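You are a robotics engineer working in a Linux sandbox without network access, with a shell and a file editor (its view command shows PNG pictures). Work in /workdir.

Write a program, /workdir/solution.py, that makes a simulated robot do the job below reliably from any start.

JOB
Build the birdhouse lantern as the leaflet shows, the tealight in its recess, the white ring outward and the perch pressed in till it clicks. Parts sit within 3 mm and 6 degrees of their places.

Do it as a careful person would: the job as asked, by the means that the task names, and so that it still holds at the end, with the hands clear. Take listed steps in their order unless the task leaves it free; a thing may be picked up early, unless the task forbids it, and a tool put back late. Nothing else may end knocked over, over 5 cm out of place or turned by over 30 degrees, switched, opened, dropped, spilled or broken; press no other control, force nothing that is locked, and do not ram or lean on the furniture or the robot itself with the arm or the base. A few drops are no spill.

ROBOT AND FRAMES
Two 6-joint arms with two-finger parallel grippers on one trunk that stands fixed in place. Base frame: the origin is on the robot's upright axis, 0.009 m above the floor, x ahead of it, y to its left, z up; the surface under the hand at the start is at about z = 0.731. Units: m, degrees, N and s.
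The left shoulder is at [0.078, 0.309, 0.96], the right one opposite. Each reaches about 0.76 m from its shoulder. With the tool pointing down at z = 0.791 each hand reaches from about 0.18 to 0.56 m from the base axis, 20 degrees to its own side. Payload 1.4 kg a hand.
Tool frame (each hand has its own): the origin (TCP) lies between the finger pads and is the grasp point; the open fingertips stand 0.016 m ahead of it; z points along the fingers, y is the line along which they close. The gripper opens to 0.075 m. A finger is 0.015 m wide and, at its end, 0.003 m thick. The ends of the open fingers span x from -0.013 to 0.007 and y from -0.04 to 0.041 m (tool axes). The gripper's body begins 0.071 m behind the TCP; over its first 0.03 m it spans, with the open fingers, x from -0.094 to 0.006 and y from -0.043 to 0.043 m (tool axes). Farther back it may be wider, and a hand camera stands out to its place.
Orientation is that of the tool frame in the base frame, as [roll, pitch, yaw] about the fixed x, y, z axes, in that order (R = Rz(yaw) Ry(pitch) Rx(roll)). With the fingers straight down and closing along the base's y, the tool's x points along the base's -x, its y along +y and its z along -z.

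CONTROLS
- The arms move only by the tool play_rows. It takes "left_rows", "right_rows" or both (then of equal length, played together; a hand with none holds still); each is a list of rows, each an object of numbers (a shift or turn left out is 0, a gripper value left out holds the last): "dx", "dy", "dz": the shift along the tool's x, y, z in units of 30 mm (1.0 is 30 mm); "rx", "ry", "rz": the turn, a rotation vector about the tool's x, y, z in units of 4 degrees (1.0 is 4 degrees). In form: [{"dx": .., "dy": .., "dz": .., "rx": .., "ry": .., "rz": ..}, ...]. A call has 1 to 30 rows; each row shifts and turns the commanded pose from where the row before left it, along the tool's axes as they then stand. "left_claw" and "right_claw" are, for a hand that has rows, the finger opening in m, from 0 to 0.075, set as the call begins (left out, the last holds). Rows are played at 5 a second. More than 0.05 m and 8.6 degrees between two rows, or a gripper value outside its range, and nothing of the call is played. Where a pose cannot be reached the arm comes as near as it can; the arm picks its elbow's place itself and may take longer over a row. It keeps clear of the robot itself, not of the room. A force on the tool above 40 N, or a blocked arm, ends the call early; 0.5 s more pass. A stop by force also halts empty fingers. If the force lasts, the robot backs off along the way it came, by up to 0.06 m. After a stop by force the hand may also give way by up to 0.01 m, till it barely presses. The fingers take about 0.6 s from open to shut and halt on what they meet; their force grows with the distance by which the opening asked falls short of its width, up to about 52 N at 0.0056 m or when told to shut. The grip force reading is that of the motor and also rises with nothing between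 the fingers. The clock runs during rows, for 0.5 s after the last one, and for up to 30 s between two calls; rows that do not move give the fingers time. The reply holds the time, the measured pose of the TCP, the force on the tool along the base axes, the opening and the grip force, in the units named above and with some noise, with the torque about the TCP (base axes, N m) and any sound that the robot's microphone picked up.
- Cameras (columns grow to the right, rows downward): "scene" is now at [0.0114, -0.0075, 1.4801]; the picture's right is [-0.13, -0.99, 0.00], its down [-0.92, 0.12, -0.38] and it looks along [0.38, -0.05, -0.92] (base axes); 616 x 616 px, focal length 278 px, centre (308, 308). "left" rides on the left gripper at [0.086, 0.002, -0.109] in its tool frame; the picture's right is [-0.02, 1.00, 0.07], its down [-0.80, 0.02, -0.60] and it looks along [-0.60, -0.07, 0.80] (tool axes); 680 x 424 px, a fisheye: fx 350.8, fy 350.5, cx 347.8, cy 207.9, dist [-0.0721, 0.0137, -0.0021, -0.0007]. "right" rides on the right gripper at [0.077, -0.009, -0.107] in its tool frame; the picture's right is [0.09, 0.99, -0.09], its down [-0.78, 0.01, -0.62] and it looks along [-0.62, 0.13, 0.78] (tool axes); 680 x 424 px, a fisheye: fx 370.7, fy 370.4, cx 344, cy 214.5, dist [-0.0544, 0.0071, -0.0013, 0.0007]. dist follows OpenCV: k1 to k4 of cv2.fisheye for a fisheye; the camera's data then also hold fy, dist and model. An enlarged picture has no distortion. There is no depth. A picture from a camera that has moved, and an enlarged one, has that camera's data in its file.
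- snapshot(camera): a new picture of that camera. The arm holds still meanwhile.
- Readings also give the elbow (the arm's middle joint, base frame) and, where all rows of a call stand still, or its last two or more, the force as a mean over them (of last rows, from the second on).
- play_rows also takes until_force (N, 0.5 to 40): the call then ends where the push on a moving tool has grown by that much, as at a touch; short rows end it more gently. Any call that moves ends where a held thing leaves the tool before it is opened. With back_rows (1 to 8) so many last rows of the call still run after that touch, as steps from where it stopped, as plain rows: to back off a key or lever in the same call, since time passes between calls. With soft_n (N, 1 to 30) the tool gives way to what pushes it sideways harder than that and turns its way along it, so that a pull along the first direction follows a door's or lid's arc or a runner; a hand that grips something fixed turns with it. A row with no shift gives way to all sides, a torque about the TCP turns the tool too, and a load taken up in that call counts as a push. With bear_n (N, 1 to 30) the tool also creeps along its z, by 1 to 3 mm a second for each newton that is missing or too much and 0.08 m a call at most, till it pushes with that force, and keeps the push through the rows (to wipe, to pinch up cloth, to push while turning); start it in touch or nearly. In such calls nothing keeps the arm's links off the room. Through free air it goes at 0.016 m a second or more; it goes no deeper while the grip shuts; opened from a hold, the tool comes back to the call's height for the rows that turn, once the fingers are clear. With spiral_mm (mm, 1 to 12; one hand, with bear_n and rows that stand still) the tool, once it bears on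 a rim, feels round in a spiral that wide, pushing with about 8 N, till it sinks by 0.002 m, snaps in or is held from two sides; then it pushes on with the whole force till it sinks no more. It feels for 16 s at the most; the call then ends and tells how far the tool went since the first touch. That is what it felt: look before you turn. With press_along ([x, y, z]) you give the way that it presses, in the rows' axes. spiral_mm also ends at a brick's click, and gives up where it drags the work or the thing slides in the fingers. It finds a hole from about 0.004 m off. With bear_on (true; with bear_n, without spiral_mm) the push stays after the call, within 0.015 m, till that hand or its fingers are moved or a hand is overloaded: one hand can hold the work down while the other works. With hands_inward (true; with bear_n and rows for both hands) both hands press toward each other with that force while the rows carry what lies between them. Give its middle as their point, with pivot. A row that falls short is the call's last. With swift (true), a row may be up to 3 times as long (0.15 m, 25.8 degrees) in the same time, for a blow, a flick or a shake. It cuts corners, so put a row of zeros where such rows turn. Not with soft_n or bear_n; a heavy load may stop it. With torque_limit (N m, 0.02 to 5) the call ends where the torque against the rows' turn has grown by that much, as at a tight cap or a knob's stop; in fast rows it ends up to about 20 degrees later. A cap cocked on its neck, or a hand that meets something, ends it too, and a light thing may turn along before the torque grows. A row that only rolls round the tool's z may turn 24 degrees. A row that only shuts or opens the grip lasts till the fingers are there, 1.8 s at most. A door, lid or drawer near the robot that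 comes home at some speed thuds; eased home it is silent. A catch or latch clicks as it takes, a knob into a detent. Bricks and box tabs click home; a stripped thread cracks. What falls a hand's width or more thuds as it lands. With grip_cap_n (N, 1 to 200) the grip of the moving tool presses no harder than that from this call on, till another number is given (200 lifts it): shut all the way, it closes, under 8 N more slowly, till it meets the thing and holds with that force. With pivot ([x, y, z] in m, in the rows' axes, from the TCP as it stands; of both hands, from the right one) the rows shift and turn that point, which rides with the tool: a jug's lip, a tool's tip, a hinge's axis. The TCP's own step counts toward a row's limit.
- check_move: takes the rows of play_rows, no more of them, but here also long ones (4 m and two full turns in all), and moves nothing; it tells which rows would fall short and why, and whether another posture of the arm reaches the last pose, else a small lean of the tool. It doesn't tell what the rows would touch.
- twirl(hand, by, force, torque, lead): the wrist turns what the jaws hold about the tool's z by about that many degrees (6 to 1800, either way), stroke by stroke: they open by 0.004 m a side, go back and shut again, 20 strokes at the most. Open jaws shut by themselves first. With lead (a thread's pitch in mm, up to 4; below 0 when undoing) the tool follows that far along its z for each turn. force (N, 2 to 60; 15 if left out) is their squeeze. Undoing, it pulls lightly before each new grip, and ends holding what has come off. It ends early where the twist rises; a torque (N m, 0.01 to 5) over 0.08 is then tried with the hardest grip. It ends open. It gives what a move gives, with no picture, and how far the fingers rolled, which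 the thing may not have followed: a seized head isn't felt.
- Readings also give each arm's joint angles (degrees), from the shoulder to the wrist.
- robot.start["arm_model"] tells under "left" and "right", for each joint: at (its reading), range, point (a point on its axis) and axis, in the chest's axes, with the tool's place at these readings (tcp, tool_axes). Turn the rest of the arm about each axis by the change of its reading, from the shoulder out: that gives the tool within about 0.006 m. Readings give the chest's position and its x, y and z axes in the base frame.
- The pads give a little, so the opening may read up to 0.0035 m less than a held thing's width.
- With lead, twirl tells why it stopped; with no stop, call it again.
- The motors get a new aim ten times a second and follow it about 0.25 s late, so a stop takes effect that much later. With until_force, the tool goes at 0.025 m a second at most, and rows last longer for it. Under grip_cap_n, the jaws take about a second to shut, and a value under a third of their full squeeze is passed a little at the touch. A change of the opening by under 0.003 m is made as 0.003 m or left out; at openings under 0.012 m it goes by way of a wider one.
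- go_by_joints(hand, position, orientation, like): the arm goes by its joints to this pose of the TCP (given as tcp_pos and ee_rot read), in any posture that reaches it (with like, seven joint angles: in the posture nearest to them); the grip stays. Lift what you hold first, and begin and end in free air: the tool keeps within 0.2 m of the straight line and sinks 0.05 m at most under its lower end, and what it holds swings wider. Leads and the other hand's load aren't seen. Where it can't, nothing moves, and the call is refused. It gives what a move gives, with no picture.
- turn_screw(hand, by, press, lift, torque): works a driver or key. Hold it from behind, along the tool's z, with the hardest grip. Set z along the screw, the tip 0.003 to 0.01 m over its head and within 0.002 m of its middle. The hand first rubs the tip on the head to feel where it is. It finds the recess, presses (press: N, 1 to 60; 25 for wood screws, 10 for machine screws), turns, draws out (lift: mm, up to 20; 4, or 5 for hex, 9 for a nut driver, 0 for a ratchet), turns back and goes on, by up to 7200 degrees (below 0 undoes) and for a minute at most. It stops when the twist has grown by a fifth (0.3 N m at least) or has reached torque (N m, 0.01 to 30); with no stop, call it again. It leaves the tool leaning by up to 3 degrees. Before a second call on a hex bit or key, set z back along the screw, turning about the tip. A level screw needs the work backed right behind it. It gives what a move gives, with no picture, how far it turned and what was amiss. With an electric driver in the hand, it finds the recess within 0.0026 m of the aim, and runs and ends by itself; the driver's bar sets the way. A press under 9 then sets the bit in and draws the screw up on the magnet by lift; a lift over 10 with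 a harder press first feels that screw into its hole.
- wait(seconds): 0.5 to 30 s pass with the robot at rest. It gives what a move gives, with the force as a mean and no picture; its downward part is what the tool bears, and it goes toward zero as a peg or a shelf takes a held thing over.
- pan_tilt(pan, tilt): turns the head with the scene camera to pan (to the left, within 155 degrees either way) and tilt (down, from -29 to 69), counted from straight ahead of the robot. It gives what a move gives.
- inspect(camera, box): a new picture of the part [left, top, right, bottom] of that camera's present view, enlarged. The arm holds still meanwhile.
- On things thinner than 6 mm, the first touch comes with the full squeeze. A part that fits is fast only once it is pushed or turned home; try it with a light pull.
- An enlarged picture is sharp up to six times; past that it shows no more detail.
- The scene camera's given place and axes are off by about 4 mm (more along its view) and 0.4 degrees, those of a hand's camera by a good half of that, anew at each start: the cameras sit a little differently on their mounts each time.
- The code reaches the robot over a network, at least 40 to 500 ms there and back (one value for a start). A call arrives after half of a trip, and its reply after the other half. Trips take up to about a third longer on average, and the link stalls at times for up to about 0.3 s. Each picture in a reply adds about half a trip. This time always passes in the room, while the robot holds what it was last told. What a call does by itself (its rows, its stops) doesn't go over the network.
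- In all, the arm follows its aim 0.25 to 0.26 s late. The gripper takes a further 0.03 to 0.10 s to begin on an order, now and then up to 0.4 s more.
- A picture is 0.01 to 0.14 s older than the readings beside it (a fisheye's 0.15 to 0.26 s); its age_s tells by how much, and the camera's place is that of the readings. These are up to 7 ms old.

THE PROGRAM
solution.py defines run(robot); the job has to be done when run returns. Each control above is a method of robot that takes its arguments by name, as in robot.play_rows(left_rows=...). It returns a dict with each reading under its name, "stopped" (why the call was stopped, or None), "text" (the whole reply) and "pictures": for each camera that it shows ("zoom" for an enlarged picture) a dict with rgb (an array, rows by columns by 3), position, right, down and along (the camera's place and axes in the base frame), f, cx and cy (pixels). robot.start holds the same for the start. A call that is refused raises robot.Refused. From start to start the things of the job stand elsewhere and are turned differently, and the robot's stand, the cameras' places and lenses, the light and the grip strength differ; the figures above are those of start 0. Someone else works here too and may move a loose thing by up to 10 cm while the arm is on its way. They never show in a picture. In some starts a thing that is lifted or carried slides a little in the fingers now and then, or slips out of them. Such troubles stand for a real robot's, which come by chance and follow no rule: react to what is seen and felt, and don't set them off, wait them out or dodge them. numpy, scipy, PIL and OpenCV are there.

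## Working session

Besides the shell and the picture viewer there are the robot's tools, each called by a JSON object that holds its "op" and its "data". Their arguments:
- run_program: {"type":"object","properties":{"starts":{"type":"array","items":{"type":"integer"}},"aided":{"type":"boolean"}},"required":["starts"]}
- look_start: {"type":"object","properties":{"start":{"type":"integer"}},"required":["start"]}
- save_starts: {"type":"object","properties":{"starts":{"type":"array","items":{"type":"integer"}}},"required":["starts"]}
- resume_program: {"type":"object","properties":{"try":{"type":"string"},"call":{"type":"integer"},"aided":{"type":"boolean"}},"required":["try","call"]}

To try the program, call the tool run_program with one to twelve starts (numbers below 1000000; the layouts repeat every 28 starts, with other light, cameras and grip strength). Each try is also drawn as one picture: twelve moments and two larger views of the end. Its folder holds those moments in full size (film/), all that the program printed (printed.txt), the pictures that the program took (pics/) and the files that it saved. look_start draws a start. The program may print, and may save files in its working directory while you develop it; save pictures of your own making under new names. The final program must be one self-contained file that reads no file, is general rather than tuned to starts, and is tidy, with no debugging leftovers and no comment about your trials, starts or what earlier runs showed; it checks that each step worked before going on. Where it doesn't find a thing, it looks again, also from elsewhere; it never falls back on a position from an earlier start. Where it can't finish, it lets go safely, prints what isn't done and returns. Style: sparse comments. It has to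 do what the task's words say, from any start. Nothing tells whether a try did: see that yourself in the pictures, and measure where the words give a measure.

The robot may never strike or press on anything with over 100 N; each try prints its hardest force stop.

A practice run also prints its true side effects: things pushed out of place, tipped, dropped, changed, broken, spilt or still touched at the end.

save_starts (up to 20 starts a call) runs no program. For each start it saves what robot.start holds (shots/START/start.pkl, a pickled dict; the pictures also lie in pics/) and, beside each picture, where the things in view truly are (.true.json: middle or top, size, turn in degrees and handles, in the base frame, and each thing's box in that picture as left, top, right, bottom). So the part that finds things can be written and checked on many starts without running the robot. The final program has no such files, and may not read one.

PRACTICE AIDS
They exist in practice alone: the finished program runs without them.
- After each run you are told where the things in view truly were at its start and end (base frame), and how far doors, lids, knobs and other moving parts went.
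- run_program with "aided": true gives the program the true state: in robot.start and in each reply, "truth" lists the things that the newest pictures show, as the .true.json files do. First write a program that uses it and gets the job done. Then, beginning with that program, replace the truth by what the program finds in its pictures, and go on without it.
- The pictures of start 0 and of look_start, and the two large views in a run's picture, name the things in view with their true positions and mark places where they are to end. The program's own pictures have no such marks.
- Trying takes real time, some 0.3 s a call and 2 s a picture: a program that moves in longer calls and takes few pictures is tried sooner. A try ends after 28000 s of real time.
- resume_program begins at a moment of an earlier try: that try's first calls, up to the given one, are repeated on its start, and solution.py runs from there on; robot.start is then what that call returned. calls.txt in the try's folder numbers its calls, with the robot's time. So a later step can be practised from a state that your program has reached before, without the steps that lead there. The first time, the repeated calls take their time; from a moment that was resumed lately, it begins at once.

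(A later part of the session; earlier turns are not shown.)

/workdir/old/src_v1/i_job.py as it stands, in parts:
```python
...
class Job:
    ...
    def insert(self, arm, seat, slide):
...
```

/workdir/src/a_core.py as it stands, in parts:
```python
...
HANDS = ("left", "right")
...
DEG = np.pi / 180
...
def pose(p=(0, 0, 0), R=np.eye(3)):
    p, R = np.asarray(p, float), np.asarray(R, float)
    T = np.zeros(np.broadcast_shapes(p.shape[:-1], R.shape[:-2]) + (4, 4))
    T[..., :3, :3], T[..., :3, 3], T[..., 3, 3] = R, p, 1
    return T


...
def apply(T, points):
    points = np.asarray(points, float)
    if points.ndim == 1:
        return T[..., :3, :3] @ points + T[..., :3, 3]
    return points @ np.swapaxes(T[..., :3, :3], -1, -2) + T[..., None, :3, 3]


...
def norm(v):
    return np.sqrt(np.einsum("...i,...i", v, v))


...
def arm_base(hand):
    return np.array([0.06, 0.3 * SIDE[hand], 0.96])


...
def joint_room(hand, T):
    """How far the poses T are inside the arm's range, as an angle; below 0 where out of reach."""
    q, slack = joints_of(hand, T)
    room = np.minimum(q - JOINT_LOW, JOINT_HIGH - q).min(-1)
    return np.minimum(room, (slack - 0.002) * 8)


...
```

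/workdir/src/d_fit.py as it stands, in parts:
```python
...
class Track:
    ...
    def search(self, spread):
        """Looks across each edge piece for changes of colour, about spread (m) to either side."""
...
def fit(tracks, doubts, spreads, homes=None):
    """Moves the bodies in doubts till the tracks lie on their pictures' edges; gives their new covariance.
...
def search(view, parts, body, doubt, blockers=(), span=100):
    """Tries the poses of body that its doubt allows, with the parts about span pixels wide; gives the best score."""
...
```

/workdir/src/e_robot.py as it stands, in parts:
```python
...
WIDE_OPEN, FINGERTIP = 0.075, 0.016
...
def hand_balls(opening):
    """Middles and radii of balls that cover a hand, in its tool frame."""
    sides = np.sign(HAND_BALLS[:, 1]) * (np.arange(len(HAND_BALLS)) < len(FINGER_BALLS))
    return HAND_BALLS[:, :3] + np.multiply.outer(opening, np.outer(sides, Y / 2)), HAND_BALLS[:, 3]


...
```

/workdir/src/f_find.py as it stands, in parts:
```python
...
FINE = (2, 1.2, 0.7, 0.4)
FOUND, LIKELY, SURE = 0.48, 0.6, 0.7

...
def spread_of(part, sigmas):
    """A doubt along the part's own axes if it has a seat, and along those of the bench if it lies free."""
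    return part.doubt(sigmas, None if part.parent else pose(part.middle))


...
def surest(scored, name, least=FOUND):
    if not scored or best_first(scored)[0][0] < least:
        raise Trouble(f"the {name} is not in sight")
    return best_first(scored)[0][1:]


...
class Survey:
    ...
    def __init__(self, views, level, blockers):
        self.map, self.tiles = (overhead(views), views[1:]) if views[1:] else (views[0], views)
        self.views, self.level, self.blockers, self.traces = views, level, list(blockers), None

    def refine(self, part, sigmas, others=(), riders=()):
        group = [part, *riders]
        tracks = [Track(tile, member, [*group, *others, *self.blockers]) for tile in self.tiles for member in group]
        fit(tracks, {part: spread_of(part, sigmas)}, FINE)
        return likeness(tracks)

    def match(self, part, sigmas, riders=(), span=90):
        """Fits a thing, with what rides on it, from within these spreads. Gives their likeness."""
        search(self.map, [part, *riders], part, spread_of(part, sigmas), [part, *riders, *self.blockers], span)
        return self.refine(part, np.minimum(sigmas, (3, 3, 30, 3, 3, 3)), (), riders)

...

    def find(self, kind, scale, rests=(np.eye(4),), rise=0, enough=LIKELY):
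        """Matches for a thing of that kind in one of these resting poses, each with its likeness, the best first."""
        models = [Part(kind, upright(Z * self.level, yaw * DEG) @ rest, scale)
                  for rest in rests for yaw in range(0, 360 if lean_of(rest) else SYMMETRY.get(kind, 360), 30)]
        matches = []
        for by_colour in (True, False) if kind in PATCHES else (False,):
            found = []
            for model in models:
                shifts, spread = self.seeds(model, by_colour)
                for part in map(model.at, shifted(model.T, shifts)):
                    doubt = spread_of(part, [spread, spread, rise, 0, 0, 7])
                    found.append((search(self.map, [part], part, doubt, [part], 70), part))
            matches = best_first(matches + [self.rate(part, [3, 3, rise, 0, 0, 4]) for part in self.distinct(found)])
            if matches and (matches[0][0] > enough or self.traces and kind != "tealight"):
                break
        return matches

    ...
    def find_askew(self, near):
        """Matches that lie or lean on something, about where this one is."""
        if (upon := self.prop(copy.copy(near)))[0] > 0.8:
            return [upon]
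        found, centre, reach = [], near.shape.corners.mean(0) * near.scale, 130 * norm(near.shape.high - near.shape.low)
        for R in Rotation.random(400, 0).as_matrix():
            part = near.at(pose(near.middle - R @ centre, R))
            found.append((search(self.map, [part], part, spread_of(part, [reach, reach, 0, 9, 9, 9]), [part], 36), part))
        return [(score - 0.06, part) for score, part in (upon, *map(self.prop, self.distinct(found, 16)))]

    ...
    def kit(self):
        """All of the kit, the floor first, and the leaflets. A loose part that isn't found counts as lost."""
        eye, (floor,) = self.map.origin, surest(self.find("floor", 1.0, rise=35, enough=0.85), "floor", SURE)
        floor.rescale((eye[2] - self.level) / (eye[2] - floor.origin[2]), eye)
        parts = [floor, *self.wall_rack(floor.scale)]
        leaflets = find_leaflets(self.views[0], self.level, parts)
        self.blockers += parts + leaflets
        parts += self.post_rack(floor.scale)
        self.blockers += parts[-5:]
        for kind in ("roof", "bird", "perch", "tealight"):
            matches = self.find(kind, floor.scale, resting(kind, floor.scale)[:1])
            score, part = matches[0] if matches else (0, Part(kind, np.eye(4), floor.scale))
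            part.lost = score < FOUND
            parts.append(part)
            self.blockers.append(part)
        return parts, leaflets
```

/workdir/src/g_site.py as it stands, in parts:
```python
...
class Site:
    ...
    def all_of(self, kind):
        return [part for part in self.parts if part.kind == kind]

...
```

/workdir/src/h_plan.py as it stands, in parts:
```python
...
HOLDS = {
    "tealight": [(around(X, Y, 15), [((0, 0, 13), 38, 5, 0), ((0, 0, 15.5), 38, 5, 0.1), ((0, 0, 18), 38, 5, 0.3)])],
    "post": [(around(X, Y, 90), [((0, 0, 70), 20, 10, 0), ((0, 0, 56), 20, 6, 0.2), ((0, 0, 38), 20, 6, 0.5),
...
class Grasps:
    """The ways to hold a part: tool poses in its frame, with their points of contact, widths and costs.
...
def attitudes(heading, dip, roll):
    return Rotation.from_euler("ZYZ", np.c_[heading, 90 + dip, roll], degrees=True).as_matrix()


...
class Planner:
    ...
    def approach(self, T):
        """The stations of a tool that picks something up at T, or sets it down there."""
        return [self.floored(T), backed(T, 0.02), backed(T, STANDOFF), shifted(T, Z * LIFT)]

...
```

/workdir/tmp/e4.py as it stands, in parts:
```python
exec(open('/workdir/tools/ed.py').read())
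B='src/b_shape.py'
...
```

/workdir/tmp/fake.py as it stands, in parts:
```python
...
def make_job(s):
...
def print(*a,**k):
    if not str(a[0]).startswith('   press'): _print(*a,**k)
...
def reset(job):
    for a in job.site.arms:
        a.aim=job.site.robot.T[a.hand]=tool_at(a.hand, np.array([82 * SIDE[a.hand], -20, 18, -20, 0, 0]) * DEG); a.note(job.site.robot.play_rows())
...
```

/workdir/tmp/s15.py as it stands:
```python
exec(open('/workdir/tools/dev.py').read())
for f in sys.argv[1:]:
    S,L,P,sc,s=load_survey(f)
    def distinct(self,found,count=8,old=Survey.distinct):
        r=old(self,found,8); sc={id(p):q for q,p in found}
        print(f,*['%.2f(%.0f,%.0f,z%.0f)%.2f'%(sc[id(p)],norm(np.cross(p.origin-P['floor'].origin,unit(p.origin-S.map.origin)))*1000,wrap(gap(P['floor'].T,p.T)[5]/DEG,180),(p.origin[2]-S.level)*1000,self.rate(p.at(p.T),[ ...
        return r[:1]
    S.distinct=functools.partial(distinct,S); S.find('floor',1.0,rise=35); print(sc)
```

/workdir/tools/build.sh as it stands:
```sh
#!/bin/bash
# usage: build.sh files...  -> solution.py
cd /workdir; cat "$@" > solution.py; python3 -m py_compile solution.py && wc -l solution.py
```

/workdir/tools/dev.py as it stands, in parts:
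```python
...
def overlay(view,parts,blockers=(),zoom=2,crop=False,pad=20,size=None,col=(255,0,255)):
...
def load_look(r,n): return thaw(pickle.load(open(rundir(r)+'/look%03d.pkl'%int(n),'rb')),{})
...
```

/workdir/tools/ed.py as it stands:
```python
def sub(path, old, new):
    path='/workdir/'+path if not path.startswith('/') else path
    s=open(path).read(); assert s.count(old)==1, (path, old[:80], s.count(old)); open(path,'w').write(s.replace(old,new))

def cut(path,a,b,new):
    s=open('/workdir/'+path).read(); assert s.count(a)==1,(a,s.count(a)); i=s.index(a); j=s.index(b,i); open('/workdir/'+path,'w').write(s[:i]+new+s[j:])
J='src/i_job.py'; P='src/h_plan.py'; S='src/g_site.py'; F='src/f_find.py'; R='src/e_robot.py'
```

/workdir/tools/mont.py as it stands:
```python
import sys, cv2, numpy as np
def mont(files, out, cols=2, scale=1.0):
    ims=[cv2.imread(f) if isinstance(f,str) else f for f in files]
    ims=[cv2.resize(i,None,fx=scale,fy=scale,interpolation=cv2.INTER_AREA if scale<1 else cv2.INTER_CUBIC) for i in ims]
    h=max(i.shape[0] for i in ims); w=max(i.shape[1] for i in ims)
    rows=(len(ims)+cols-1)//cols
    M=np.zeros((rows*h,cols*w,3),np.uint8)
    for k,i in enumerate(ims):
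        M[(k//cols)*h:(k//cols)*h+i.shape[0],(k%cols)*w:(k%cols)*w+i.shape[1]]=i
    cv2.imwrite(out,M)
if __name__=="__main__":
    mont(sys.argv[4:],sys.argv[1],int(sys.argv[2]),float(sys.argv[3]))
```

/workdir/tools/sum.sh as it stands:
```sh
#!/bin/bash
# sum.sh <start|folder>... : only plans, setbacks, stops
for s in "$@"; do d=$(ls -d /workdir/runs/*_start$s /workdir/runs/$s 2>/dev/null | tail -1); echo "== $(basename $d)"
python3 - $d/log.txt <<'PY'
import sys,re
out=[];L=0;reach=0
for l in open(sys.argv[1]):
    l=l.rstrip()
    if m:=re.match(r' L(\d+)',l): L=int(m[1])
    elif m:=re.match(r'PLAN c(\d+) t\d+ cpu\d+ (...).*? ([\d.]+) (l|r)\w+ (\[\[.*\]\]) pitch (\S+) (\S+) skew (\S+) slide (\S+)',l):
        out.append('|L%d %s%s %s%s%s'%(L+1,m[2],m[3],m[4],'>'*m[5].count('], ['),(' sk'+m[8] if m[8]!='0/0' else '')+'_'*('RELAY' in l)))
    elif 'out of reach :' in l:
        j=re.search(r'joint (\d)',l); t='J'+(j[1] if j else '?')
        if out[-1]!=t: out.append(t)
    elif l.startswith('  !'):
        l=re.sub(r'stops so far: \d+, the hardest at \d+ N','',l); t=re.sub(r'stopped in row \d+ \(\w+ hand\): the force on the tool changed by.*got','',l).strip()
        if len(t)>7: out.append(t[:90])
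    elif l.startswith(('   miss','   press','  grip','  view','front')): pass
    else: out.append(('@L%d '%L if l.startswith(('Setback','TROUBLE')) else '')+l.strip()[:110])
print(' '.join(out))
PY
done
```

```bash
cd /workdir && python3 tmp/s15.py 047_start39 040_start10 2>&1 | cut -c1-400 & cd /workdir && python3 tmp/s15.py 039_start13 041_start24 047_start35 2>&1 | cut -c1-400; wait; cat src/d_fit.py
```

```text
047_start39 0.51(496,25,z-10)0.44 0.48(490,-64,z-9)0.42 0.42(312,30,z3)0.23 0.37(341,20,z-5)0.25 0.37(491,16,z10)0.35
047_start39 0.66(9,1,z-90)0.49 0.65(3,-0,z19)0.52 0.65(9,-0,z-81)0.60 0.61(5,1,z8)0.51 0.60(494,24,z-63)0.38
0.9646766169154228
040_start10 0.62(514,14,z9)0.54 0.51(508,-75,z-30)0.44 0.45(509,-76,z-18)0.43 0.38(189,-5,z48)0.44 0.38(300,-79,z22)0.28
040_start10 0.68(514,18,z-4)0.52 0.66(2,1,z-14)0.99 0.64(514,14,z-55)0.50 0.62(15,1,z-124)0.53 0.61(5,0,z-39)0.99
0.9505472636815919
039_start13 0.57(515,72,z14)0.45 0.46(516,-18,z9)0.43 0.35(293,-71,z-1)0.36 0.34(153,-71,z-29)0.32 0.34(266,-77,z62)0.29
039_start13 0.65(4,-1,z63)0.97 0.64(5,-1,z-25)0.99 0.63(5,-2,z-23)0.98 0.61(515,74,z29)0.44 0.61(516,74,z-27)0.48
1.0353233830845772
041_start24 0.65(7,2,z4)0.55 0.56(13,88,z-45)0.49 0.53(12,-86,z-45)0.45 0.46(201,-70,z17)0.25 0.44(438,-80,z-10)0.30
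041_start24 0.67(5,-0,z-8)0.98 0.67(7,1,z-14)0.98 0.64(435,-66,z-21)0.47 0.54(436,-68,z27)0.38 0.50(9,-86,z-58)0.51
0.9717412935323383
047_start35 0.47(492,7,z-63)0.00 0.41(476,-84,z-47)0.00 0.39(304,-82,z-9)0.26 0.38(274,66,z-136)0.44 0.38(249,13,z-49)0.42
047_start35 0.69(9,1,z-16)0.98 0.62(22,-1,z-101)0.58 0.45(191,77,z-24)0.27 0.44(197,10,z-41)0.49 0.43(246,14,z31)0.37
0.9542786069651741


# ---------------------------------------------------------------- fitting shapes to pictures

# hue, its range (degrees), and the least and most saturation
COLOURS = {"red": (2, 16, 0.52, 1), "yellow": (44, 14, 0.62, 1), "green": (94, 28, 0.4, 1), "teal": (158, 32, 0.3, 1),
           "blue": (220, 18, 0.34, 1), "brown": (24, 16, 0.28, 0.66), "white": (0, 180, 0, 0.48)}


def paint_map(rgb, colour):
    hue, reach, pale, full = COLOURS[colour]
    h, s, v = np.moveaxis(cv2.cvtColor(rgb.astype(np.float32) / 255, cv2.COLOR_RGB2HSV), -1, 0)
    if colour == "white":
        return np.clip((full - s) / 0.42, 0, 1) * np.clip((v - 0.35) / 0.55, 0, 1)
    misses = [(abs(wrap(h - hue, 360)) - reach) / 10, (pale - s) / 0.12, (s - full) / 0.12, (0.15 - v) / 0.1]
    return np.clip(1 - functools.reduce(np.maximum, misses), 0, 1)


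def sample(image, uv):
    flat = uv.reshape(len(uv), -1, 2).astype(np.float32)
    values = cv2.remap(image, flat, None, cv2.INTER_LINEAR, borderMode=cv2.BORDER_REPLICATE)
    return values.reshape(uv.shape[:-1] + image.shape[2:])


class Track:
    """The edges of one part that one picture should show."""

    def __init__(self, view, part, blockers=(), most=None):
        self.view, self.part = view, part
        edges = part.shape.edges
        sight = unit(part.local(view.origin) - edges[:, 0])
        along, a, b = np.einsum("ni,nki->kn", sight, unit(edges[:, 1:]))
        sharp = (edges[:, 2] * edges[:, 3]).sum(1) < 0.8
        k = np.flatnonzero(np.where(sharp, np.maximum(a, b) > 0.05, a * b < 0) & (abs(along) < 0.98))
        k = k[view.sees(part.place(edges[k, 0]), 2)]
        if most and len(k):
            run = np.cumsum(norm(edges[k, 1]))
            k = k[np.unique(np.searchsorted(run, np.arange(most) * 0.618 % 1 * run[-1]))]
        for other in blockers:
            k = k[~other.hides(part.place(edges[k, 0]), view.origin)]
        self.edges, self.outline, self.colours = edges[k], (a * b < 0)[k], part.shape.colours[k]
        self.density = view.density(part.middle)
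        self.support, self.extent = 0.0, (2 * norm(edges[k, 1]) * np.sqrt(1 - along[k] ** 2)).sum()

    def image_edges(self):
        """Pixels of the edge pieces, their half lengths, and normals that point off the part."""
        middle, half, a, b = self.edges.transpose(1, 0, 2)
        uv, end, outside = self.view.project(self.part.place([middle, middle + half, middle + 1e-4 * (a + b)]))
        normal = unit(end - uv)[:, ::-1] * (1, -1)
        return uv, end - uv, normal * np.where((normal * (outside - uv)).sum(1) < 0, -1, 1)[:, None]

    def search(self, spread):
        """Looks across each edge piece for changes of colour, about spread (m) to either side."""
        self.spread = max(spread * self.density, 0.8)
        self.uv, half, self.normal = self.image_edges()
        step = max(0.5, self.spread / 6)
        count = int(3 * self.spread / step) + 4
        steps = np.arange(-count, count + 1) * step
        probes = (self.uv[:, None, None] + steps[:, None, None] * self.normal[:, None, None]
                  + np.linspace(-0.7, 0.7, 5)[:, None] * half[:, None, None])
        profile = sample(self.view.colours, probes).mean(2)
        slope = norm(profile[:, 2:] - profile[:, :-2])
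        before, here, after = slope[:, :-2], slope[:, 1:-1], slope[:, 2:]
        peak = (here >= before) & (here > after)
        self.offsets = steps[2:-2] + step / 2 * (after - before) / np.maximum(2 * here - before - after, 1e-6) * peak
        self.strength = peak * here ** 2 / (here ** 2 + 2.5 ** 2) * np.sqrt(np.minimum(here, 30) / 30)
        self.length = np.minimum(norm(half) / self.density / 0.0025, 1)

    def misses(self):
        """How far each piece is from its likeliest edge, and the weight of that."""
        moved = self.view.project(self.part.place(self.edges[:, 0])) - self.uv
        misses = self.offsets - (moved * self.normal).sum(1)[:, None]
        odds = self.strength * np.exp(-0.5 * (misses / self.spread) ** 2)
        self.hits = np.minimum(odds.max(1) / 0.3, 1)
        self.support = np.average(self.hits, weights=self.length)
        share = odds.max(1) / (odds.sum(1) + 0.08)
        weights = share * self.length / (self.spread ** 2 + (4e-4 * self.density) ** 2)
        return misses[np.arange(len(misses)), odds.argmax(1)], weights

    def flow(self, body):
        """How the pieces move in the picture for a step of the body."""
        sign = (body in self.part.chain) - (body in self.view.chain)
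        if not sign:
            return np.zeros((len(self.edges), 2, 6))
        points = self.part.place(self.edges[:, 0])
        moved = self.view.project(points + 1e-5 * np.eye(3)[:, None]) - self.view.project(points)
        pull = sign * moved.transpose(1, 2, 0) / 1e-5
        return np.concatenate([pull, np.cross((points - body.origin)[:, None], pull)], -1)

    def rates(self, body):
        return np.einsum("ni,nij->nj", self.normal, self.flow(body))

    def paint(self):
        """The share of the outline that has the part's own colour just inside it."""
        uv, _, normal = self.image_edges()
        inside = uv - normal * max(1.5, 0.0012 * self.density)
        shares = [np.maximum(paint_map(sample(self.view.rgb, inside[None, k]), colour)[0], 0.75 * (colour == "white"))
                  for colour in COLOURS if (k := self.outline & (self.colours == colour)).any()]
        return np.concatenate(shares).mean() if shares else 1.0


def fit(tracks, doubts, spreads, homes=None):
    """Moves the bodies in doubts till the tracks lie on their pictures' edges; gives their new covariance.

    A key of doubts is a body, or a tuple of bodies that share a covariance. homes holds the seats that the doubts
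    are centred on, where these aren't the present ones.
    """
    bodies = [body for key in doubts for body in (key if isinstance(key, tuple) else [key])]
    homes = [Body((homes or {}).get(b, b.seat), b.parent) for b in bodies]
    H = prior = np.linalg.inv(block_diag(*doubts.values()))
    tracks = [t for t in tracks if len(t.edges)]
    for spread in spreads if tracks else ():
        for track in tracks:
            track.search(spread / 1000)
        J = np.vstack([np.hstack([t.rates(b) for b in bodies]) for t in tracks])
        for _ in range(4):
            miss, weights = np.hstack([t.misses() for t in tracks])
            away = gap(np.array([home.T for home in homes]), np.array([b.T for b in bodies])).ravel()
            H = prior + J.T @ (J * weights[:, None])
            for body, step in zip(bodies, np.linalg.solve(H, J.T @ (weights * miss) - prior @ away).reshape(-1, 6)):
                body.put(nudged(body.T, step))
    return np.linalg.inv(H)


def harmonics(double):
    return [part for wave in (double, double ** 2) for part in (wave.real, wave.imag)]


def edge_field(view):
    """The picture's edge directions, as complex numbers with twice their angle, and how clear they are."""
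    double = sum((cv2.Sobel(plane, -1, 1, 0, scale=1 / 8) + 1j * cv2.Sobel(plane, -1, 0, 1, scale=1 / 8)) ** 2
                 for plane in cv2.split(view.colours))
    power = abs(double)
    return double / (power + 1e-6), power / (power + 3.0 ** 2) * (np.minimum(power, 400) / 400) ** 0.15


class Chart:
    """A picture's edge directions and paints, prepared for sliding outlines over them."""

    def __init__(self, view):
        directions, clarity = edge_field(view)
        layers = itertools.chain((wave * clarity for wave in harmonics(directions)), (paint_map(view.rgb, c) for c in COLOURS))
        self.layers = np.array([np.int8(np.round(127 * cv2.GaussianBlur(layer, (0, 0), 1.2))) for layer in layers])
        self.view, self.padded, self.border, self.spots = view, self.layers, 0, {}

    def slide(self, tracks, reach):
        """How well the tracks agree with the picture at each shift of up to reach pixels."""
        if self.border < 2 * reach:
            self.border = 2 * reach + 8
            self.padded = np.pad(self.layers, ((0, 0), (self.border,) * 2, (self.border,) * 2))
        windows = sliding_window_view(self.padded, (2 * reach + 1,) * 2, (1, 2))
        terms = []
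        for track in tracks:
            uv, _, normal = track.image_edges()
            for layer, weights in enumerate(harmonics((normal @ (1, 1j)) ** 2)):
                terms.append(np.c_[np.full(len(uv), layer), uv, weights / 2])
            for layer, colour in enumerate(COLOURS, 4):
                k = track.outline & (track.colours == colour)
                for side, weight in ((-1.5, 0.6), (2.5, -0.3)) if k.any() else ():
                    terms.append(np.c_[np.full(k.sum(), layer), uv[k] + side * normal[k], np.full(k.sum(), weight)])
        terms = np.concatenate(terms)
        terms = terms[np.all((terms[:, 1:3] > -reach) & (terms[:, 1:3] < self.view.size - 1 + reach), 1)]
        layer, u, v = np.round(terms[:, :3] + np.array([0, 1, 1]) * (self.border - reach)).astype(int).T
        total = np.einsum("n,nij->ij", np.float32(terms[:, 3] / 127), windows[layer, v, u])
        return total / max(sum(len(t.edges) for t in tracks), 30)

    def patches(self, colour, width, count=400):
        """The pixels where the clearest patches of that colour and about that width are."""
        if (colour, width) not in self.spots:
            paint = self.layers[4 + list(COLOURS).index(colour)] / np.float32(127)
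            scores = cv2.GaussianBlur(paint, (0, 0), 0.3 * width) - 0.9 * cv2.GaussianBlur(paint, (0, 0), 0.7 * width)
            v, u = np.nonzero((scores >= cv2.dilate(scores, np.ones((7, 7), np.uint8))) & (scores > 0.03))
            self.spots[colour, width] = np.c_[u, v][np.argsort(-scores[v, u])[:count]]
        return self.spots[colour, width]


@functools.lru_cache(5)
def chart_of(view, factor):
    return Chart(view.shrunk(factor))


def search(view, parts, body, doubt, blockers=(), span=100):
    """Tries the poses of body that its doubt allows, with the parts about span pixels wide; gives the best score."""
    corners = np.concatenate([p.corners for p in parts])
    width = norm(np.ptp(corners, axis=0)) * 0.75 * view.density(corners.mean(0))
    factor = min(2 ** (round(2 * np.log2(span / width)) / 2), 1)
    chart, home = chart_of(view, factor), body.T
    tracks = [t for p in parts if len((t := Track(chart.view, p, blockers, 30 + 60 // len(parts))).edges)]
    if sum(len(t.edges) for t in tracks) < 6:
        return 0.0
    root = np.linalg.cholesky(doubt)
    flow = np.concatenate([t.flow(body) for t in tracks]) @ root
    shift = flow.mean(0)
    gain = shift.T @ np.linalg.inv(shift @ shift.T + 0.3 * np.eye(2))
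    _, sizes, modes = np.linalg.svd((flow @ (np.eye(6) - gain @ shift)).reshape(-1, 6), full_matrices=False)
    counts = np.round(1.25 * sizes / np.sqrt(len(flow))).astype(int)
    trials = grid(*(np.arange(-n, n + 1) * 2.5 / (n + 0.5) for n in counts))
    reach = int(3 * np.linalg.norm(shift, 2)) + 2
    offsets = grid(*[np.arange(-reach, reach + 1)] * 2)[:, ::-1] @ gain.T
    results = []
    for trial in trials[norm(trials) < 2.6] @ modes @ (np.eye(6) - gain @ shift):
        body.put(nudged(home, root @ trial))
        scores = chart.slide(tracks, reach).ravel() - 0.003 * (norm(offsets) ** 2 + trial @ trial)
        results.append((scores.max(), trial + offsets[scores.argmax()]))
    score, step = max(results, key=lambda result: result[0])
    body.put(nudged(home, root @ step))
    return score
```

```bash
cd /workdir && python3 - <<'E'
exec(open('/workdir/tools/ed.py').read())
sub(F,'''        self.views, self.level, self.blockers, self.traces = views, level, list(blockers), None
''','''        self.views, self.level, self.blockers, self.traces, self.size_doubt = views, level, list(blockers), None, 0.0

    def doubt(self, part, sigmas):
        """A thing of unknown size looks as if it were nearer or farther."""
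        sight = np.r_[part.middle - self.map.origin, 0 * Z] * self.size_doubt
        return spread_of(part, sigmas) + np.outer(sight, sight)
''')
sub(F,'fit(tracks, {part: spread_of(part, sigmas)}, FINE)','fit(tracks, {part: self.doubt(part, sigmas)}, FINE)')
sub(F,'search(self.map, [part, *riders], part, spread_of(part, sigmas), [part','search(self.map, [part, *riders], part, self.doubt(part, sigmas), [part')
sub(F,'np.minimum(sigmas, (3, 3, 30, 3, 3, 3))','np.minimum(sigmas, (3, 3, 8, 3, 3, 3))')
sub(F,'rests=(np.eye(4),), rise=0, enough','rests=(np.eye(4),), enough')
sub(F,'''                    doubt = spread_of(part, [spread, spread, rise, 0, 0, 7])
''','''                    doubt = self.doubt(part, [spread, spread, 0, 0, 0, 7])
''')
sub(F,'[3, 3, rise, 0, 0, 4]','[3, 3, 0, 0, 0, 4]')
sub(F,'''        eye, (floor,) = self.map.origin, surest(self.find("floor", 1.0, rise=35, enough=0.85), "floor", SURE)
''','''        self.size_doubt = 0.035
        eye, (floor,) = self.map.origin, surest(self.find("floor", 0.99, enough=0.85), "floor", SURE)
        self.size_doubt = 0.0
''')
E
sed -i "s/S.find('floor',1.0,rise=35)/S.size_doubt=.035; t=time.time(); S.find('floor',.99,enough=2); print(round(time.time()-t),end=' ')/" tmp/s15.py
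python3 tmp/s15.py 047_start39 040_start10 039_start16 041_start18 2>&1 | cut -c1-400 & python3 tmp/s15.py 039_start13 041_start24 047_start35 040_start15 2>&1 | cut -c1-400; wait
```

```text
047_start39 0.51(495,25,z-26)0.46 0.50(488,-64,z-53)0.40 0.41(312,30,z-0)0.24 0.38(491,16,z0)0.46 0.37(343,20,z0)0.27
047_start39 0.63(3,-1,z-0)0.98 0.61(497,27,z-0)0.46 0.58(494,23,z-26)0.46 0.49(489,-66,z-25)0.41 0.48(491,-63,z-27)0.41
26 0.9646766169154228
040_start10 0.63(513,15,z0)0.52 0.56(506,-72,z-52)0.56 0.47(508,-76,z-26)0.55 0.37(301,-79,z-0)0.24 0.36(304,11,z-26)0.25
040_start10 0.68(514,17,z1)0.52 0.64(2,1,z-44)0.99 0.62(513,13,z2)0.53 0.53(510,-73,z-42)0.55 0.53(505,-71,z-52)0.56
24 0.9505472636815919
039_start16 0.74(6,0,z-44)0.98 0.65(446,34,z-26)0.65 0.50(12,86,z-44)0.49 0.48(442,-56,z-53)0.60 0.44(9,-10,z0)0.98
039_start16 0.76(10,-0,z-44)0.98 0.75(5,1,z-44)0.98 0.66(446,34,z-26)0.66 0.54(442,-56,z-53)0.60 0.52(485,34,z-26)0.50
25 0.9472139303482587
041_start18 0.74(5,2,z44)0.98 0.55(12,-89,z-52)0.64 0.50(174,78,z-43)0.50 0.49(182,-11,z52)0.45 0.46(177,77,z-44)0.50
041_start18 0.70(4,0,z26)0.98 0.58(15,-89,z-53)0.64 0.54(6,-89,z-26)0.63 0.48(227,79,z25)0.31 0.48(173,79,z-44)0.52
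27 1.0353233830845772
039_start13 0.58(515,72,z-0)0.48 0.51(512,-15,z-44)0.41 0.34(293,-70,z-0)0.39 0.34(149,-71,z-27)0.32 0.33(416,-82,z-26)0.28
039_start13 0.64(3,-2,z27)0.98 0.62(515,74,z-0)0.48 0.62(5,-1,z26)0.98 0.61(515,70,z0)0.48 0.59(4,2,z43)0.99
30 1.0353233830845772
041_start24 0.67(7,2,z0)0.98 0.56(12,88,z-43)0.57 0.54(12,-86,z-43)0.57 0.46(205,-70,z-0)0.33 0.44(437,-80,z0)0.30
041_start24 0.70(7,1,z-25)0.98 0.69(6,-0,z-0)0.98 0.64(434,-65,z-42)0.64 0.48(9,87,z-43)0.56 0.48(12,-86,z-43)0.57
28 0.9717412935323383
047_start35 0.43(498,6,z-27)0.00 0.41(500,-85,z-2)0.00 0.40(301,-82,z-0)0.26 0.37(306,7,z-44)0.25 0.37(444,6,z-0)0.37
047_start35 0.66(10,1,z-0)0.98 0.46(191,77,z-44)0.42 0.44(198,13,z-53)0.53 0.43(14,-10,z-0)0.98 0.42(8,-89,z-44)0.55
23 0.9542786069651741
040_start15 0.75(3,0,z51)0.98 0.55(14,-89,z-25)0.62 0.51(269,-24,z-26)0.55 0.45(276,67,z-26)0.52 0.40(264,-19,z0)0.53
040_start15 0.72(6,0,z52)0.98 0.72(6,1,z51)0.98 0.69(5,-1,z51)0.98 0.67(4,-0,z43)0.98 0.54(20,89,z-51)0.62
25 1.0598507462686566
```

```bash
cd /workdir && python3 - <<'E'
exec(open('/workdir/tools/ed.py').read())
sub(F,'FOUND, LIKELY, SURE = 0.48, 0.6, 0.7','FOUND, LIKELY, SURE, CERTAIN = 0.48, 0.6, 0.7, 0.8')
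sub(F,'enough=0.85), "floor", SURE)','enough=CERTAIN), "floor", CERTAIN)')
sub(F,'(near)))[0] > 0.8:','(near)))[0] > CERTAIN:')
sub(P,'''((0, 0, 18), 38, 5, 0.3)])],''','''((0, 0, 18), 38, 5, 0.3),
                                     ((0, 0, 25), 7.6, 3.5, 2)])],''')
E
tools/build.sh src/*.py exp/hook.py; python3 tmp/surv.py 047_start39 047_start40 047_start41 047_start42 047_start54 > tmp/o2 2>&1 & python3 tmp/fake.py 11 17 26 tea all; wait; cat tmp/o2; cat tmp/reach.py | head -30
```

```text
2726 solution.py
11 DRAG(tea -90 -155) te:r2.7(40,40 sl3) 42s
17 DRAG(tea -14 25) te:l3.6(40,40 sl3) 45s
26 DRAG(tea -106 106) te:l3.6(40,40 sl3) 64s
39 0.992 fl98 ga56/22 wa92 po80 ro95/35 bi69/29 pe94/42 te76/21 3 35s
40 0.992 fl99 ga50/22 wa83 po86 ro96/31 bi73/23 pe94/37 te83/40 3 18s
41 0.994 fl98 ga67/23 wa83 po89 ro90/34 bi81 pe91/50 te80/30 2 18s
42 0.996 fl98 ga52/32 wa93 po75 ro89/26 bi74 pe90/49 te85/37 3 22s
54 0.998 fl98 ga53/21 wa86 po84 ro94/21 bi97/00 pe88/48 te80/40 3 18s
exec(open('/workdir/tools/dev.py').read())
job,_=load_look('54',1); s=job.site; a=s.arms[0]; t=s.all_of('tealight')[0]; b=arm_base('left'); out=unit((t.origin-b)*(1,1,0)); print('r',norm((t.origin-b)[:2]),b)
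h=np.arctan2(out[1],out[0])/DEG
for roll in (180,160,140,90,0):
  for dip in (25,35,40,45,50):
    rs=np.arange(.6,.8,.001); R=attitudes(np.array([h]),np.array([dip]),np.array([roll]))[0]
    best=[]
    for dh in (-12,-6,0,6,12):
        R=attitudes(np.array([h+dh]),np.array([dip]),np.array([roll]))[0]
        T=pose(b*(1,1,0)+rs[:,None]*out+Z*(s.level+.025)-R[:,2]*FINGERTIP,R); room=joint_room('left',T); m,rad=hand_balls(.02)
        best.append([rs[room>3*DEG].max(initial=0),rs[room>0].max(initial=0),rs[joints_of('left',T)[1]>0].max(initial=0)])
    c=(apply(T[0],m)[:,2]-rad).min()-s.level
    if c>-.008: print(roll,dip,np.max(best,0),'clear %.0f'%(c*1000),'xz %.2f'%R[2,0])
```

```bash
cd /workdir && cat > tmp/fl.py <<'E'
import sys; __name__='x'
exec(open('/workdir/tmp/fake.py').read())
for s in (11,17,26):
    job=make_job(s); reset(job); (t,)=job.site.all_of('tealight'); g=Grasps(t); fl=g.widths<.01
    print(s,(t.origin*1000).round(),[round(norm((t.origin-arm_base(h))[:2]),3) for h in HANDS],'level %.3f'%job.site.level,fl.sum(), sorted(set(np.round(np.degrees(np.arctan2(-g.T[fl,2,0],-g.T[fl,2,2]))).tolist())))
    for a in job.site.arms:
        T=t.T@g.T; st=job.planner.approach(T)
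        room=np.array([joint_room(a.hand,x) for x in st])/DEG; k=np.argsort(-room.min(0))[:4]
        for i in k:
            if room[:,i].min()>-8:
                gaps=[job.planner.gaps(a,x[i:i+1],g.openings[i:i+1],job.site.standing) for x in st]
                print('  ',a.hand,(g.contacts[i]*1000).round(),'pitch',round(np.degrees(np.arctan2(-T[i,2,0],-T[i,2,2]))),room[:,i].round(0),'gaps',[(round(q[0,r<.005].min()*1000),round(q[0,r>.005].min()*1000)) for q,r in gaps])
E
python3 tmp/fl.py
```

```text
11 [729.  80. 732.] [np.float64(0.704), np.float64(0.769)] level 0.732 121 [-40.0, -30.0, -20.0, -10.0, 0.0]
   left [ 0.  0. 17.] pitch 80 [24. 32. 35. 27.] gaps [(7, -77), (9, -65), (2, -48), (17, -52)]
   left [ 0.  0. 15.] pitch 80 [24. 32. 35. 27.] gaps [(6, -80), (8, -67), (2, -51), (15, -55)]
   left [ 0.  0. 13.] pitch 80 [23. 32. 34. 26.] gaps [(3, -82), (8, -69), (2, -53), (13, -57)]
   left [ 0.  0. 17.] pitch 80 [22. 30. 37. 25.] gaps [(7, -77), (9, -65), (-2, -48), (17, -52)]
   right [ 0.  0. 17.] pitch 80 [-5.  3. 14. -2.] gaps [(7, -77), (9, -65), (9, -48), (17, -52)]
   right [ 0.  0. 15.] pitch 80 [-5.  3. 13. -2.] gaps [(6, -80), (8, -67), (9, -51), (15, -55)]
   right [ 0.  0. 13.] pitch 80 [-5.  3. 13. -3.] gaps [(3, -82), (8, -69), (9, -53), (12, -57)]
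   right [ 0.  0. 17.] pitch 90 [-5.  4. 15. -2.] gaps [(6, -102), (4, -91), (10, -77), (17, -77)]
17 [695. 127. 733.] [np.float64(0.658), np.float64(0.765)] level 0.733 145 [-40.0, -30.0, -20.0, -10.0, 0.0, 10.0]
   left [ 0.  0. 18.] pitch 70 [41. 46. 44. 43.] gaps [(-5, -51), (-1, -36), (2, -18), (11, -26)]
   left [ 0.  0. 15.] pitch 70 [41. 46. 44. 43.] gaps [(-5, -53), (-2, -39), (2, -20), (10, -28)]
   left [ 0.  0. 13.] pitch 70 [41. 45. 44. 43.] gaps [(-6, -56), (-3, -41), (2, -23), (7, -31)]
   left [ 0.  0. 18.] pitch 70 [38. 45. 48. 40.] gaps [(2, -51), (4, -36), (12, -18), (12, -26)]
   right [ 0.  0. 18.] pitch 80 [-3.  5. 15. -0.] gaps [(3, -77), (9, -64), (-2, -48), (5, -52)]
   right [ 0.  0. 15.] pitch 80 [-3.  5. 15. -1.] gaps [(3, -79), (8, -66), (-4, -50), (5, -54)]
   right [ 0.  0. 13.] pitch 80 [-3.  5. 15. -1.] gaps [(3, -82), (8, -69), (-4, -53), (5, -57)]
   right [ 0.  0. 18.] pitch 90 [-4.  5. 16. -0.] gaps [(5, -101), (9, -90), (-1, -76), (5, -76)]
26 [779. 181. 747.] [np.float64(0.729), np.float64(0.865)] level 0.747 121 [-40.0, -30.0, -20.0, -10.0, 0.0]
   left [ 0.  0. 18.] pitch 80 [15. 23. 33. 17.] gaps [(-3, -77), (1, -64), (12, -48), (-2, -52)]
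   left [ 0.  0. 15.] pitch 80 [14. 22. 32. 17.] gaps [(-3, -80), (1, -67), (12, -50), (-1, -55)]
   left [ 0.  0. 18.] pitch 90 [14. 23. 25. 17.] gaps [(-1, -101), (-1, -90), (11, -76), (-2, -76)]
   left [ 0.  0. 13.] pitch 80 [14. 22. 32. 17.] gaps [(-3, -82), (0, -69), (11, -53), (-1, -57)]
```

```bash
cd /workdir && cat tools/dev.py | head -80; ls runs/047_start54/pics | head -30; tools/sum.sh 54 39 | cut -c1-900
```

```text
import os
os.environ['OPENBLAS_NUM_THREADS']='1'
import sys,glob,pickle,json,os,time
sys.path.insert(0,'/workdir/tools')
from mont import mont
for _f in sorted(glob.glob('/workdir/src/*.py')): exec(compile(open(_f).read(),_f,'exec'))
np.set_printoptions(precision=4,suppress=True,linewidth=200)
def tool_of(r,h):
    return pose(r[h+'_tcp_pos'],Rotation.from_euler('xyz',r[h+'_ee_rot'],degrees=True).as_matrix())
def loadpic(path):
    d=json.load(open(path.replace('.png','.json'))); d['rgb']=cv2.imread(path)[:,:,::-1].copy(); return d
def rectify(view,T,xr,yr,ppm=5,scale=1.0,grid=10):
    "plane z=0 of T; ranges in nominal mm"
    xs=np.arange(xr[0],xr[1],1/ppm); ys=np.arange(yr[1],yr[0],-1/ppm)
    A,B=np.meshgrid(xs,ys); P=np.stack([A,B,0*A],-1)*scale/1000
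    uv=view.project(P@T[:3,:3].T+T[:3,3]).astype('f4')
    im=cv2.remap(view.rgb[:,:,::-1].copy(),uv,None,cv2.INTER_CUBIC); ov=im.copy()
    if grid:
        for x in range(int(np.ceil(xr[0]/grid))*grid,int(xr[1]),grid):
            u=int((x-xr[0])*ppm); cv2.line(ov,(u,0),(u,9999),(255,0,0),1); cv2.putText(ov,str(x),(u+1,12),0,0.4,(255,0,0),1); cv2.putText(im,str(x),(u+1,12),0,0.4,(255,0,0),1)
        for y in range(int(np.ceil(yr[0]/grid))*grid,int(yr[1]),grid):
            v=int((yr[1]-y)*ppm); cv2.line(ov,(0,v),(9999,v),(255,0,0),1); cv2.putText(ov,str(y),(1,v-2),0,0.4,(255,0,0),1); cv2.putText(im,str(y),(1,v-2),0,0.4,(255,0,0),1)
    return cv2.addWeighted(im,0.7,ov,0.3,0)
def overlay(view,parts,blockers=(),zoom=2,crop=False,pad=20,size=None,col=(255,0,255)):
    im=view.rgb[:,:,::-1]; lo=np.zeros(2,int)
    if crop:
        uv=view.project(np.concatenate([p.corners for p in (parts if crop is True else crop)]))
        lo=np.clip(uv.min(0)-pad,0,view.size-8).astype(int); hi=np.maximum(np.clip(uv.max(0)+pad,0,view.size).astype(int),lo+8); im=im[lo[1]:hi[1],lo[0]:hi[0]]
    if size: zoom=size/max(im.shape[:2])
    im=cv2.resize(np.ascontiguousarray(im),None,fx=zoom,fy=zoom,interpolation=cv2.INTER_CUBIC)
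    for p in parts:
        t=Track(view,p,list(parts)+list(blockers))
        if not len(t.edges): continue
        uv,half,n=t.image_edges()
        for a,h in zip(uv,half):
            q=[tuple(int(v) for v in np.round(((a+sg*0.5*h-lo+0.5)*zoom-0.5)*16)) for sg in (1,-1)]
            cv2.line(im,q[0],q[1],col,1,cv2.LINE_AA,4)
    return im
def mm(g): return '[%5.1f %5.1f %5.1f mm %5.2f %5.2f %5.2f d]'%(*(g[:3]*1000),*(g[3:6]/DEG))

def truth_parts(s):
    T=json.load(open(f'/workdir/shots/{s%28}/pics/000_scene.true.json'))['things']
    g=lambda n:[t for t in T if t['name']==n]
    f=g('birdhouse floor')[0]; sc=(f['size'][0]/0.150+f['size'][1]/0.134)/2; z0=f['foot_top_z'][0]
    P={}
    def add(key,shape,c,z,yaw,off=(0,0,0)): P[key]=Part(shape,upright([c[0],c[1],z0+z*sc],yaw*DEG)@pose(np.array(off)*sc),sc)
    add('floor','floor',f['centre'],0,f['yaw'])
    ps=g('corner post'); c=np.array([p['centre'] for p in ps]); d=(c[2]+c[3]-c[0]-c[1])
    add('post rack','post rack',c.mean(0),0,np.arctan2(d[1],d[0])/DEG,(0.05,0,0))
    for i,p in enumerate(ps): add(f'post {i}','post',p['centre'],0.016,p['yaw']+180)
    ws=g('low wall')+g('gable wall')+g('entrance wall')
    add('wall rack','wall rack',np.mean([w['centre'] for w in ws],0),0,ws[-1]['yaw'],(0,0.0015,0))
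    for k,w in zip(('low wall 0','low wall 1','gable wall','entrance wall'),ws): add(k,w['name'],w['centre'],0.005,w['yaw'],(0,0.003*(w['tilt']>92),0))
    t=g('roof')[0]; add('roof','roof',t['centre'],0,t['yaw'])
    t=g('wooden bird')[0]; add('bird','bird',t['centre'],0,t['yaw'],(0.0047,0,0))
    t=g('battery tealight')[0]; add('tealight','tealight',t['centre'],0,0)
    t=g('perch')[0]; add('perch','perch',t['centre'],0.007,t['yaw']+90,(0.0165,0,0))
    return P,sc,z0

def shapefit(make,free,items,iters=(2,1.5,1,.7,.5,.3,.3),minsup=0.4,par=None):
    "make(**par)->{kind:Shape}; items: (list of (view,part,blockers), doubts)"
    import inspect
    par={**{k:float(p.default) for k,p in inspect.signature(make).parameters.items()},**(par or {})}; free=free.split() if free else list(par); n=len(free); p0=dict(par)
    homes=[{b:b.seat for b in D} for _,D in items]
    for sp in iters:
        base=make(**par); dE={k:[] for k in base}
        for k in free:
            for eps in (0.01,-0.01,0.002):
                alt=make(**{**par,k:par[k]+eps})
                if all(alt[j].edges.shape==base[j].edges.shape and abs(alt[j].edges[:,0]-base[j].edges[:,0]).max()<3e-4 for j in base): break
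            else: print('bad',k); alt=base
            for j in base: dE[j].append((alt[j].edges[:,0]-base[j].edges[:,0])/eps)
        key={j:{e.tobytes():i for i,e in enumerate(base[j].edges)} for j in base}
        H=np.eye(n)/2.**2; g=H@np.array([p0[k]-par[k] for k in free]); sups=[]
        for (L,D),hm in zip(items,homes):
            for v,p,b in L: p.shape=base.get(p.kind,p.shape)
            ts=[t for v,p,b in L if len((t:=Track(v,p,[p,*b])).edges)]
            if not ts: sups.append(0); continue
            fit(ts,D,(sp,),hm); sups.append(np.mean([t.support for t in ts]))
            if sups[-1]<minsup: continue
000_left.json
000_left.png
000_right.json
000_right.png
000_scene.json
000_scene.png
004_scene.json
004_scene.png
005_zoom.json
005_zoom.png
006_zoom.json
006_zoom.png
007_zoom.json
007_zoom.png
008_zoom.json
008_zoom.png
009_zoom.json
009_zoom.png
010_zoom.json
010_zoom.png
013_zoom.json
013_zoom.png
015_zoom.json
015_zoom.png
017_zoom.json
017_zoom.png
020_zoom.json
020_zoom.png
032_scene.json
032_scene.png
== 047_start54
DRAG c17 tealight left [-106.  106.] @L1 Setback: the tealight is not where it was HUNT c31 tealight / 73 None [790. 178. 756.] lean 0  1s DRAG c31 tealight left [-106.  106.] @L2 Setback: the tealight is not where it was HUNT c45 tealight / 74 None [790. 178. 756.] lean 0  1s DRAG c45 tealight left [-106.  106.] @L3 Setback: the tealight is not where it was @L3 TROUBLE the tealight is not where it was UNDONE ['tealight', 'post', 'low wall', 'entrance wall', 'gable wall', 'perch', 'roof', 'bird'] END calls 53 scale 0.994 level 0.7400
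== 047_start39
DRAG c17 tealight left [ -90. -156.] HUNT c44 tealight / 13 75 None [716.  54. 755.] lean 0  2s dragged [-6.1 -20.7 0.2 | 0.0 0.0 -6.8] DRAG c44 tealight left [ -90. -156.] HUNT c71 tealight / 12 16 73 None [715.  44. 756.] lean 0  2s dragged [-0.9 -9.9 0.3 | 0.0 0.0 -6.7] DRAG c71 tealight left [ -90. -156.] HUNT c96 tealight / 12 16 15 75 None [712.  25. 755.] lean 0  2s dragged [-2.8 -18.9 -0.3 | -0.0 0.0 6.7] DRAG c96 tealight left [-106. -106.] HUNT c123 tealight / 12 17 16 6 76 None [702.   6. 756.] lean 0  3s dragged [-10.2 -19.0 0.3 | -0.0 -0.0 6.4] DRAG c123 tealight left [-85. -85.] HUNT c150 tealight / 12 16 16 6 6 69 None [694.  -6. 756.] lean 0  2s dragged [-8.3 -11.8 0.4 | -0.0 -0.0 -0.2] DRAG c150 tealight left [-85. -85.] dragged [-74.6 -82.0 0.5 | -0.0 0.0 -0.9] |L13 tea1.1 r |L26 pos0.1 l |L36 pos0.4 l |L50 pos0.6 r |L60 pos8.3 l>> |L92 low0.1 r |L100 low0.3 r SHOVE c74
```

```bash
cd /workdir && python3 - <<'E'
import cv2,sys
sys.path.insert(0,'tools')
from mont import mont
ims=[cv2.resize(cv2.imread(f'runs/{r}/pics/004_scene.png')[150:400,120:500],None,fx=1.3,fy=1.3,interpolation=cv2.INTER_CUBIC) for r in ('047_start54','047_start39','042_start17')]
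mont(ims,'tmp/a.png',3)
E
```

```text
(no output)
```

View /workdir/tmp/a.png

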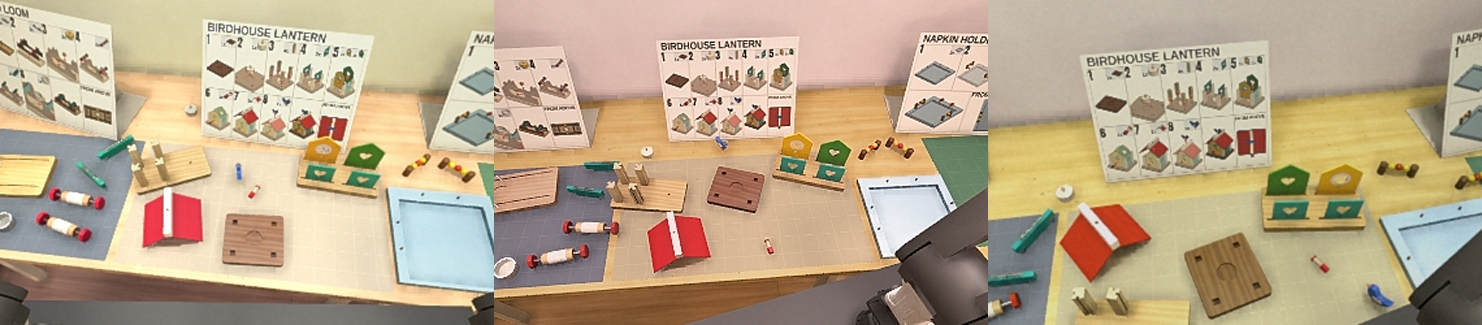

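```bash
cd /workdir && cat > tmp/reach2.py <<'E'
exec(open('/workdir/tools/dev.py').read())
b=arm_base('left'); m,rad=hand_balls(.02); rs=np.arange(.6,.8,.001)
for level in (.732,.747):
 for roll in (0,15,30,45,60,90,110):
  res=[]
  for dip in range(10,51,2):
    for dh in (-18,-12,-6,0,6,12,18):
        R=attitudes(np.array([dh]),np.array([dip]),np.array([roll]))[0]
        T=pose(b*(1,1,0)+rs[:,None]*X+Z*(level+.027)-R[:,2]*FINGERTIP,R); room=joint_room('left',T)
        c=(apply(T[0],m)[:,2]-rad).min()-level
        if c>.004: res.append((rs[room>3*DEG].max(initial=0),rs[room>0].max(initial=0),dip,dh,round(np.degrees(np.arcsin(R[2,1]))),round(c*1000)))
  print(level,roll,*np.round(max(res),3))
E
python3 tmp/reach2.py; python3 - <<'E'
exec(open('/workdir/tools/dev.py').read())
ims=[]
for n in (1,2,11,12,13,14):
    job,(views,parts,unsure,*_)=load_look('39',n); t=job.site.all_of('tealight')[0]
    for v in views:
        if v.parent: ims.append(overlay(v,[],crop=[t],size=250,pad=30))
mont(ims,'tmp/a.png',6)
E
```

```text
0.732 0 0.708 0.715 36.0 0.0 0.0 7.0
0.732 15 0.71 0.716 36.0 -6.0 12.0 9.0
0.732 30 0.725 0.731 32.0 -6.0 25.0 5.0
0.732 45 0.739 0.746 28.0 -12.0 39.0 6.0
0.732 60 0.754 0.76 22.0 -12.0 53.0 7.0
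0.732 90 0.762 0.769 16.0 -12.0 74.0 6.0
0.732 110 0.746 0.753 34.0 -6.0 51.0 6.0
0.747 0 0.709 0.715 36.0 0.0 0.0 7.0
0.747 15 0.71 0.717 36.0 -6.0 12.0 9.0
0.747 30 0.725 0.732 32.0 -6.0 25.0 5.0
0.747 45 0.74 0.747 28.0 -12.0 39.0 6.0
0.747 60 0.756 0.763 22.0 -12.0 53.0 7.0
0.747 90 0.766 0.772 16.0 -12.0 74.0 6.0
0.747 110 0.748 0.755 34.0 -6.0 51.0 6.0
```

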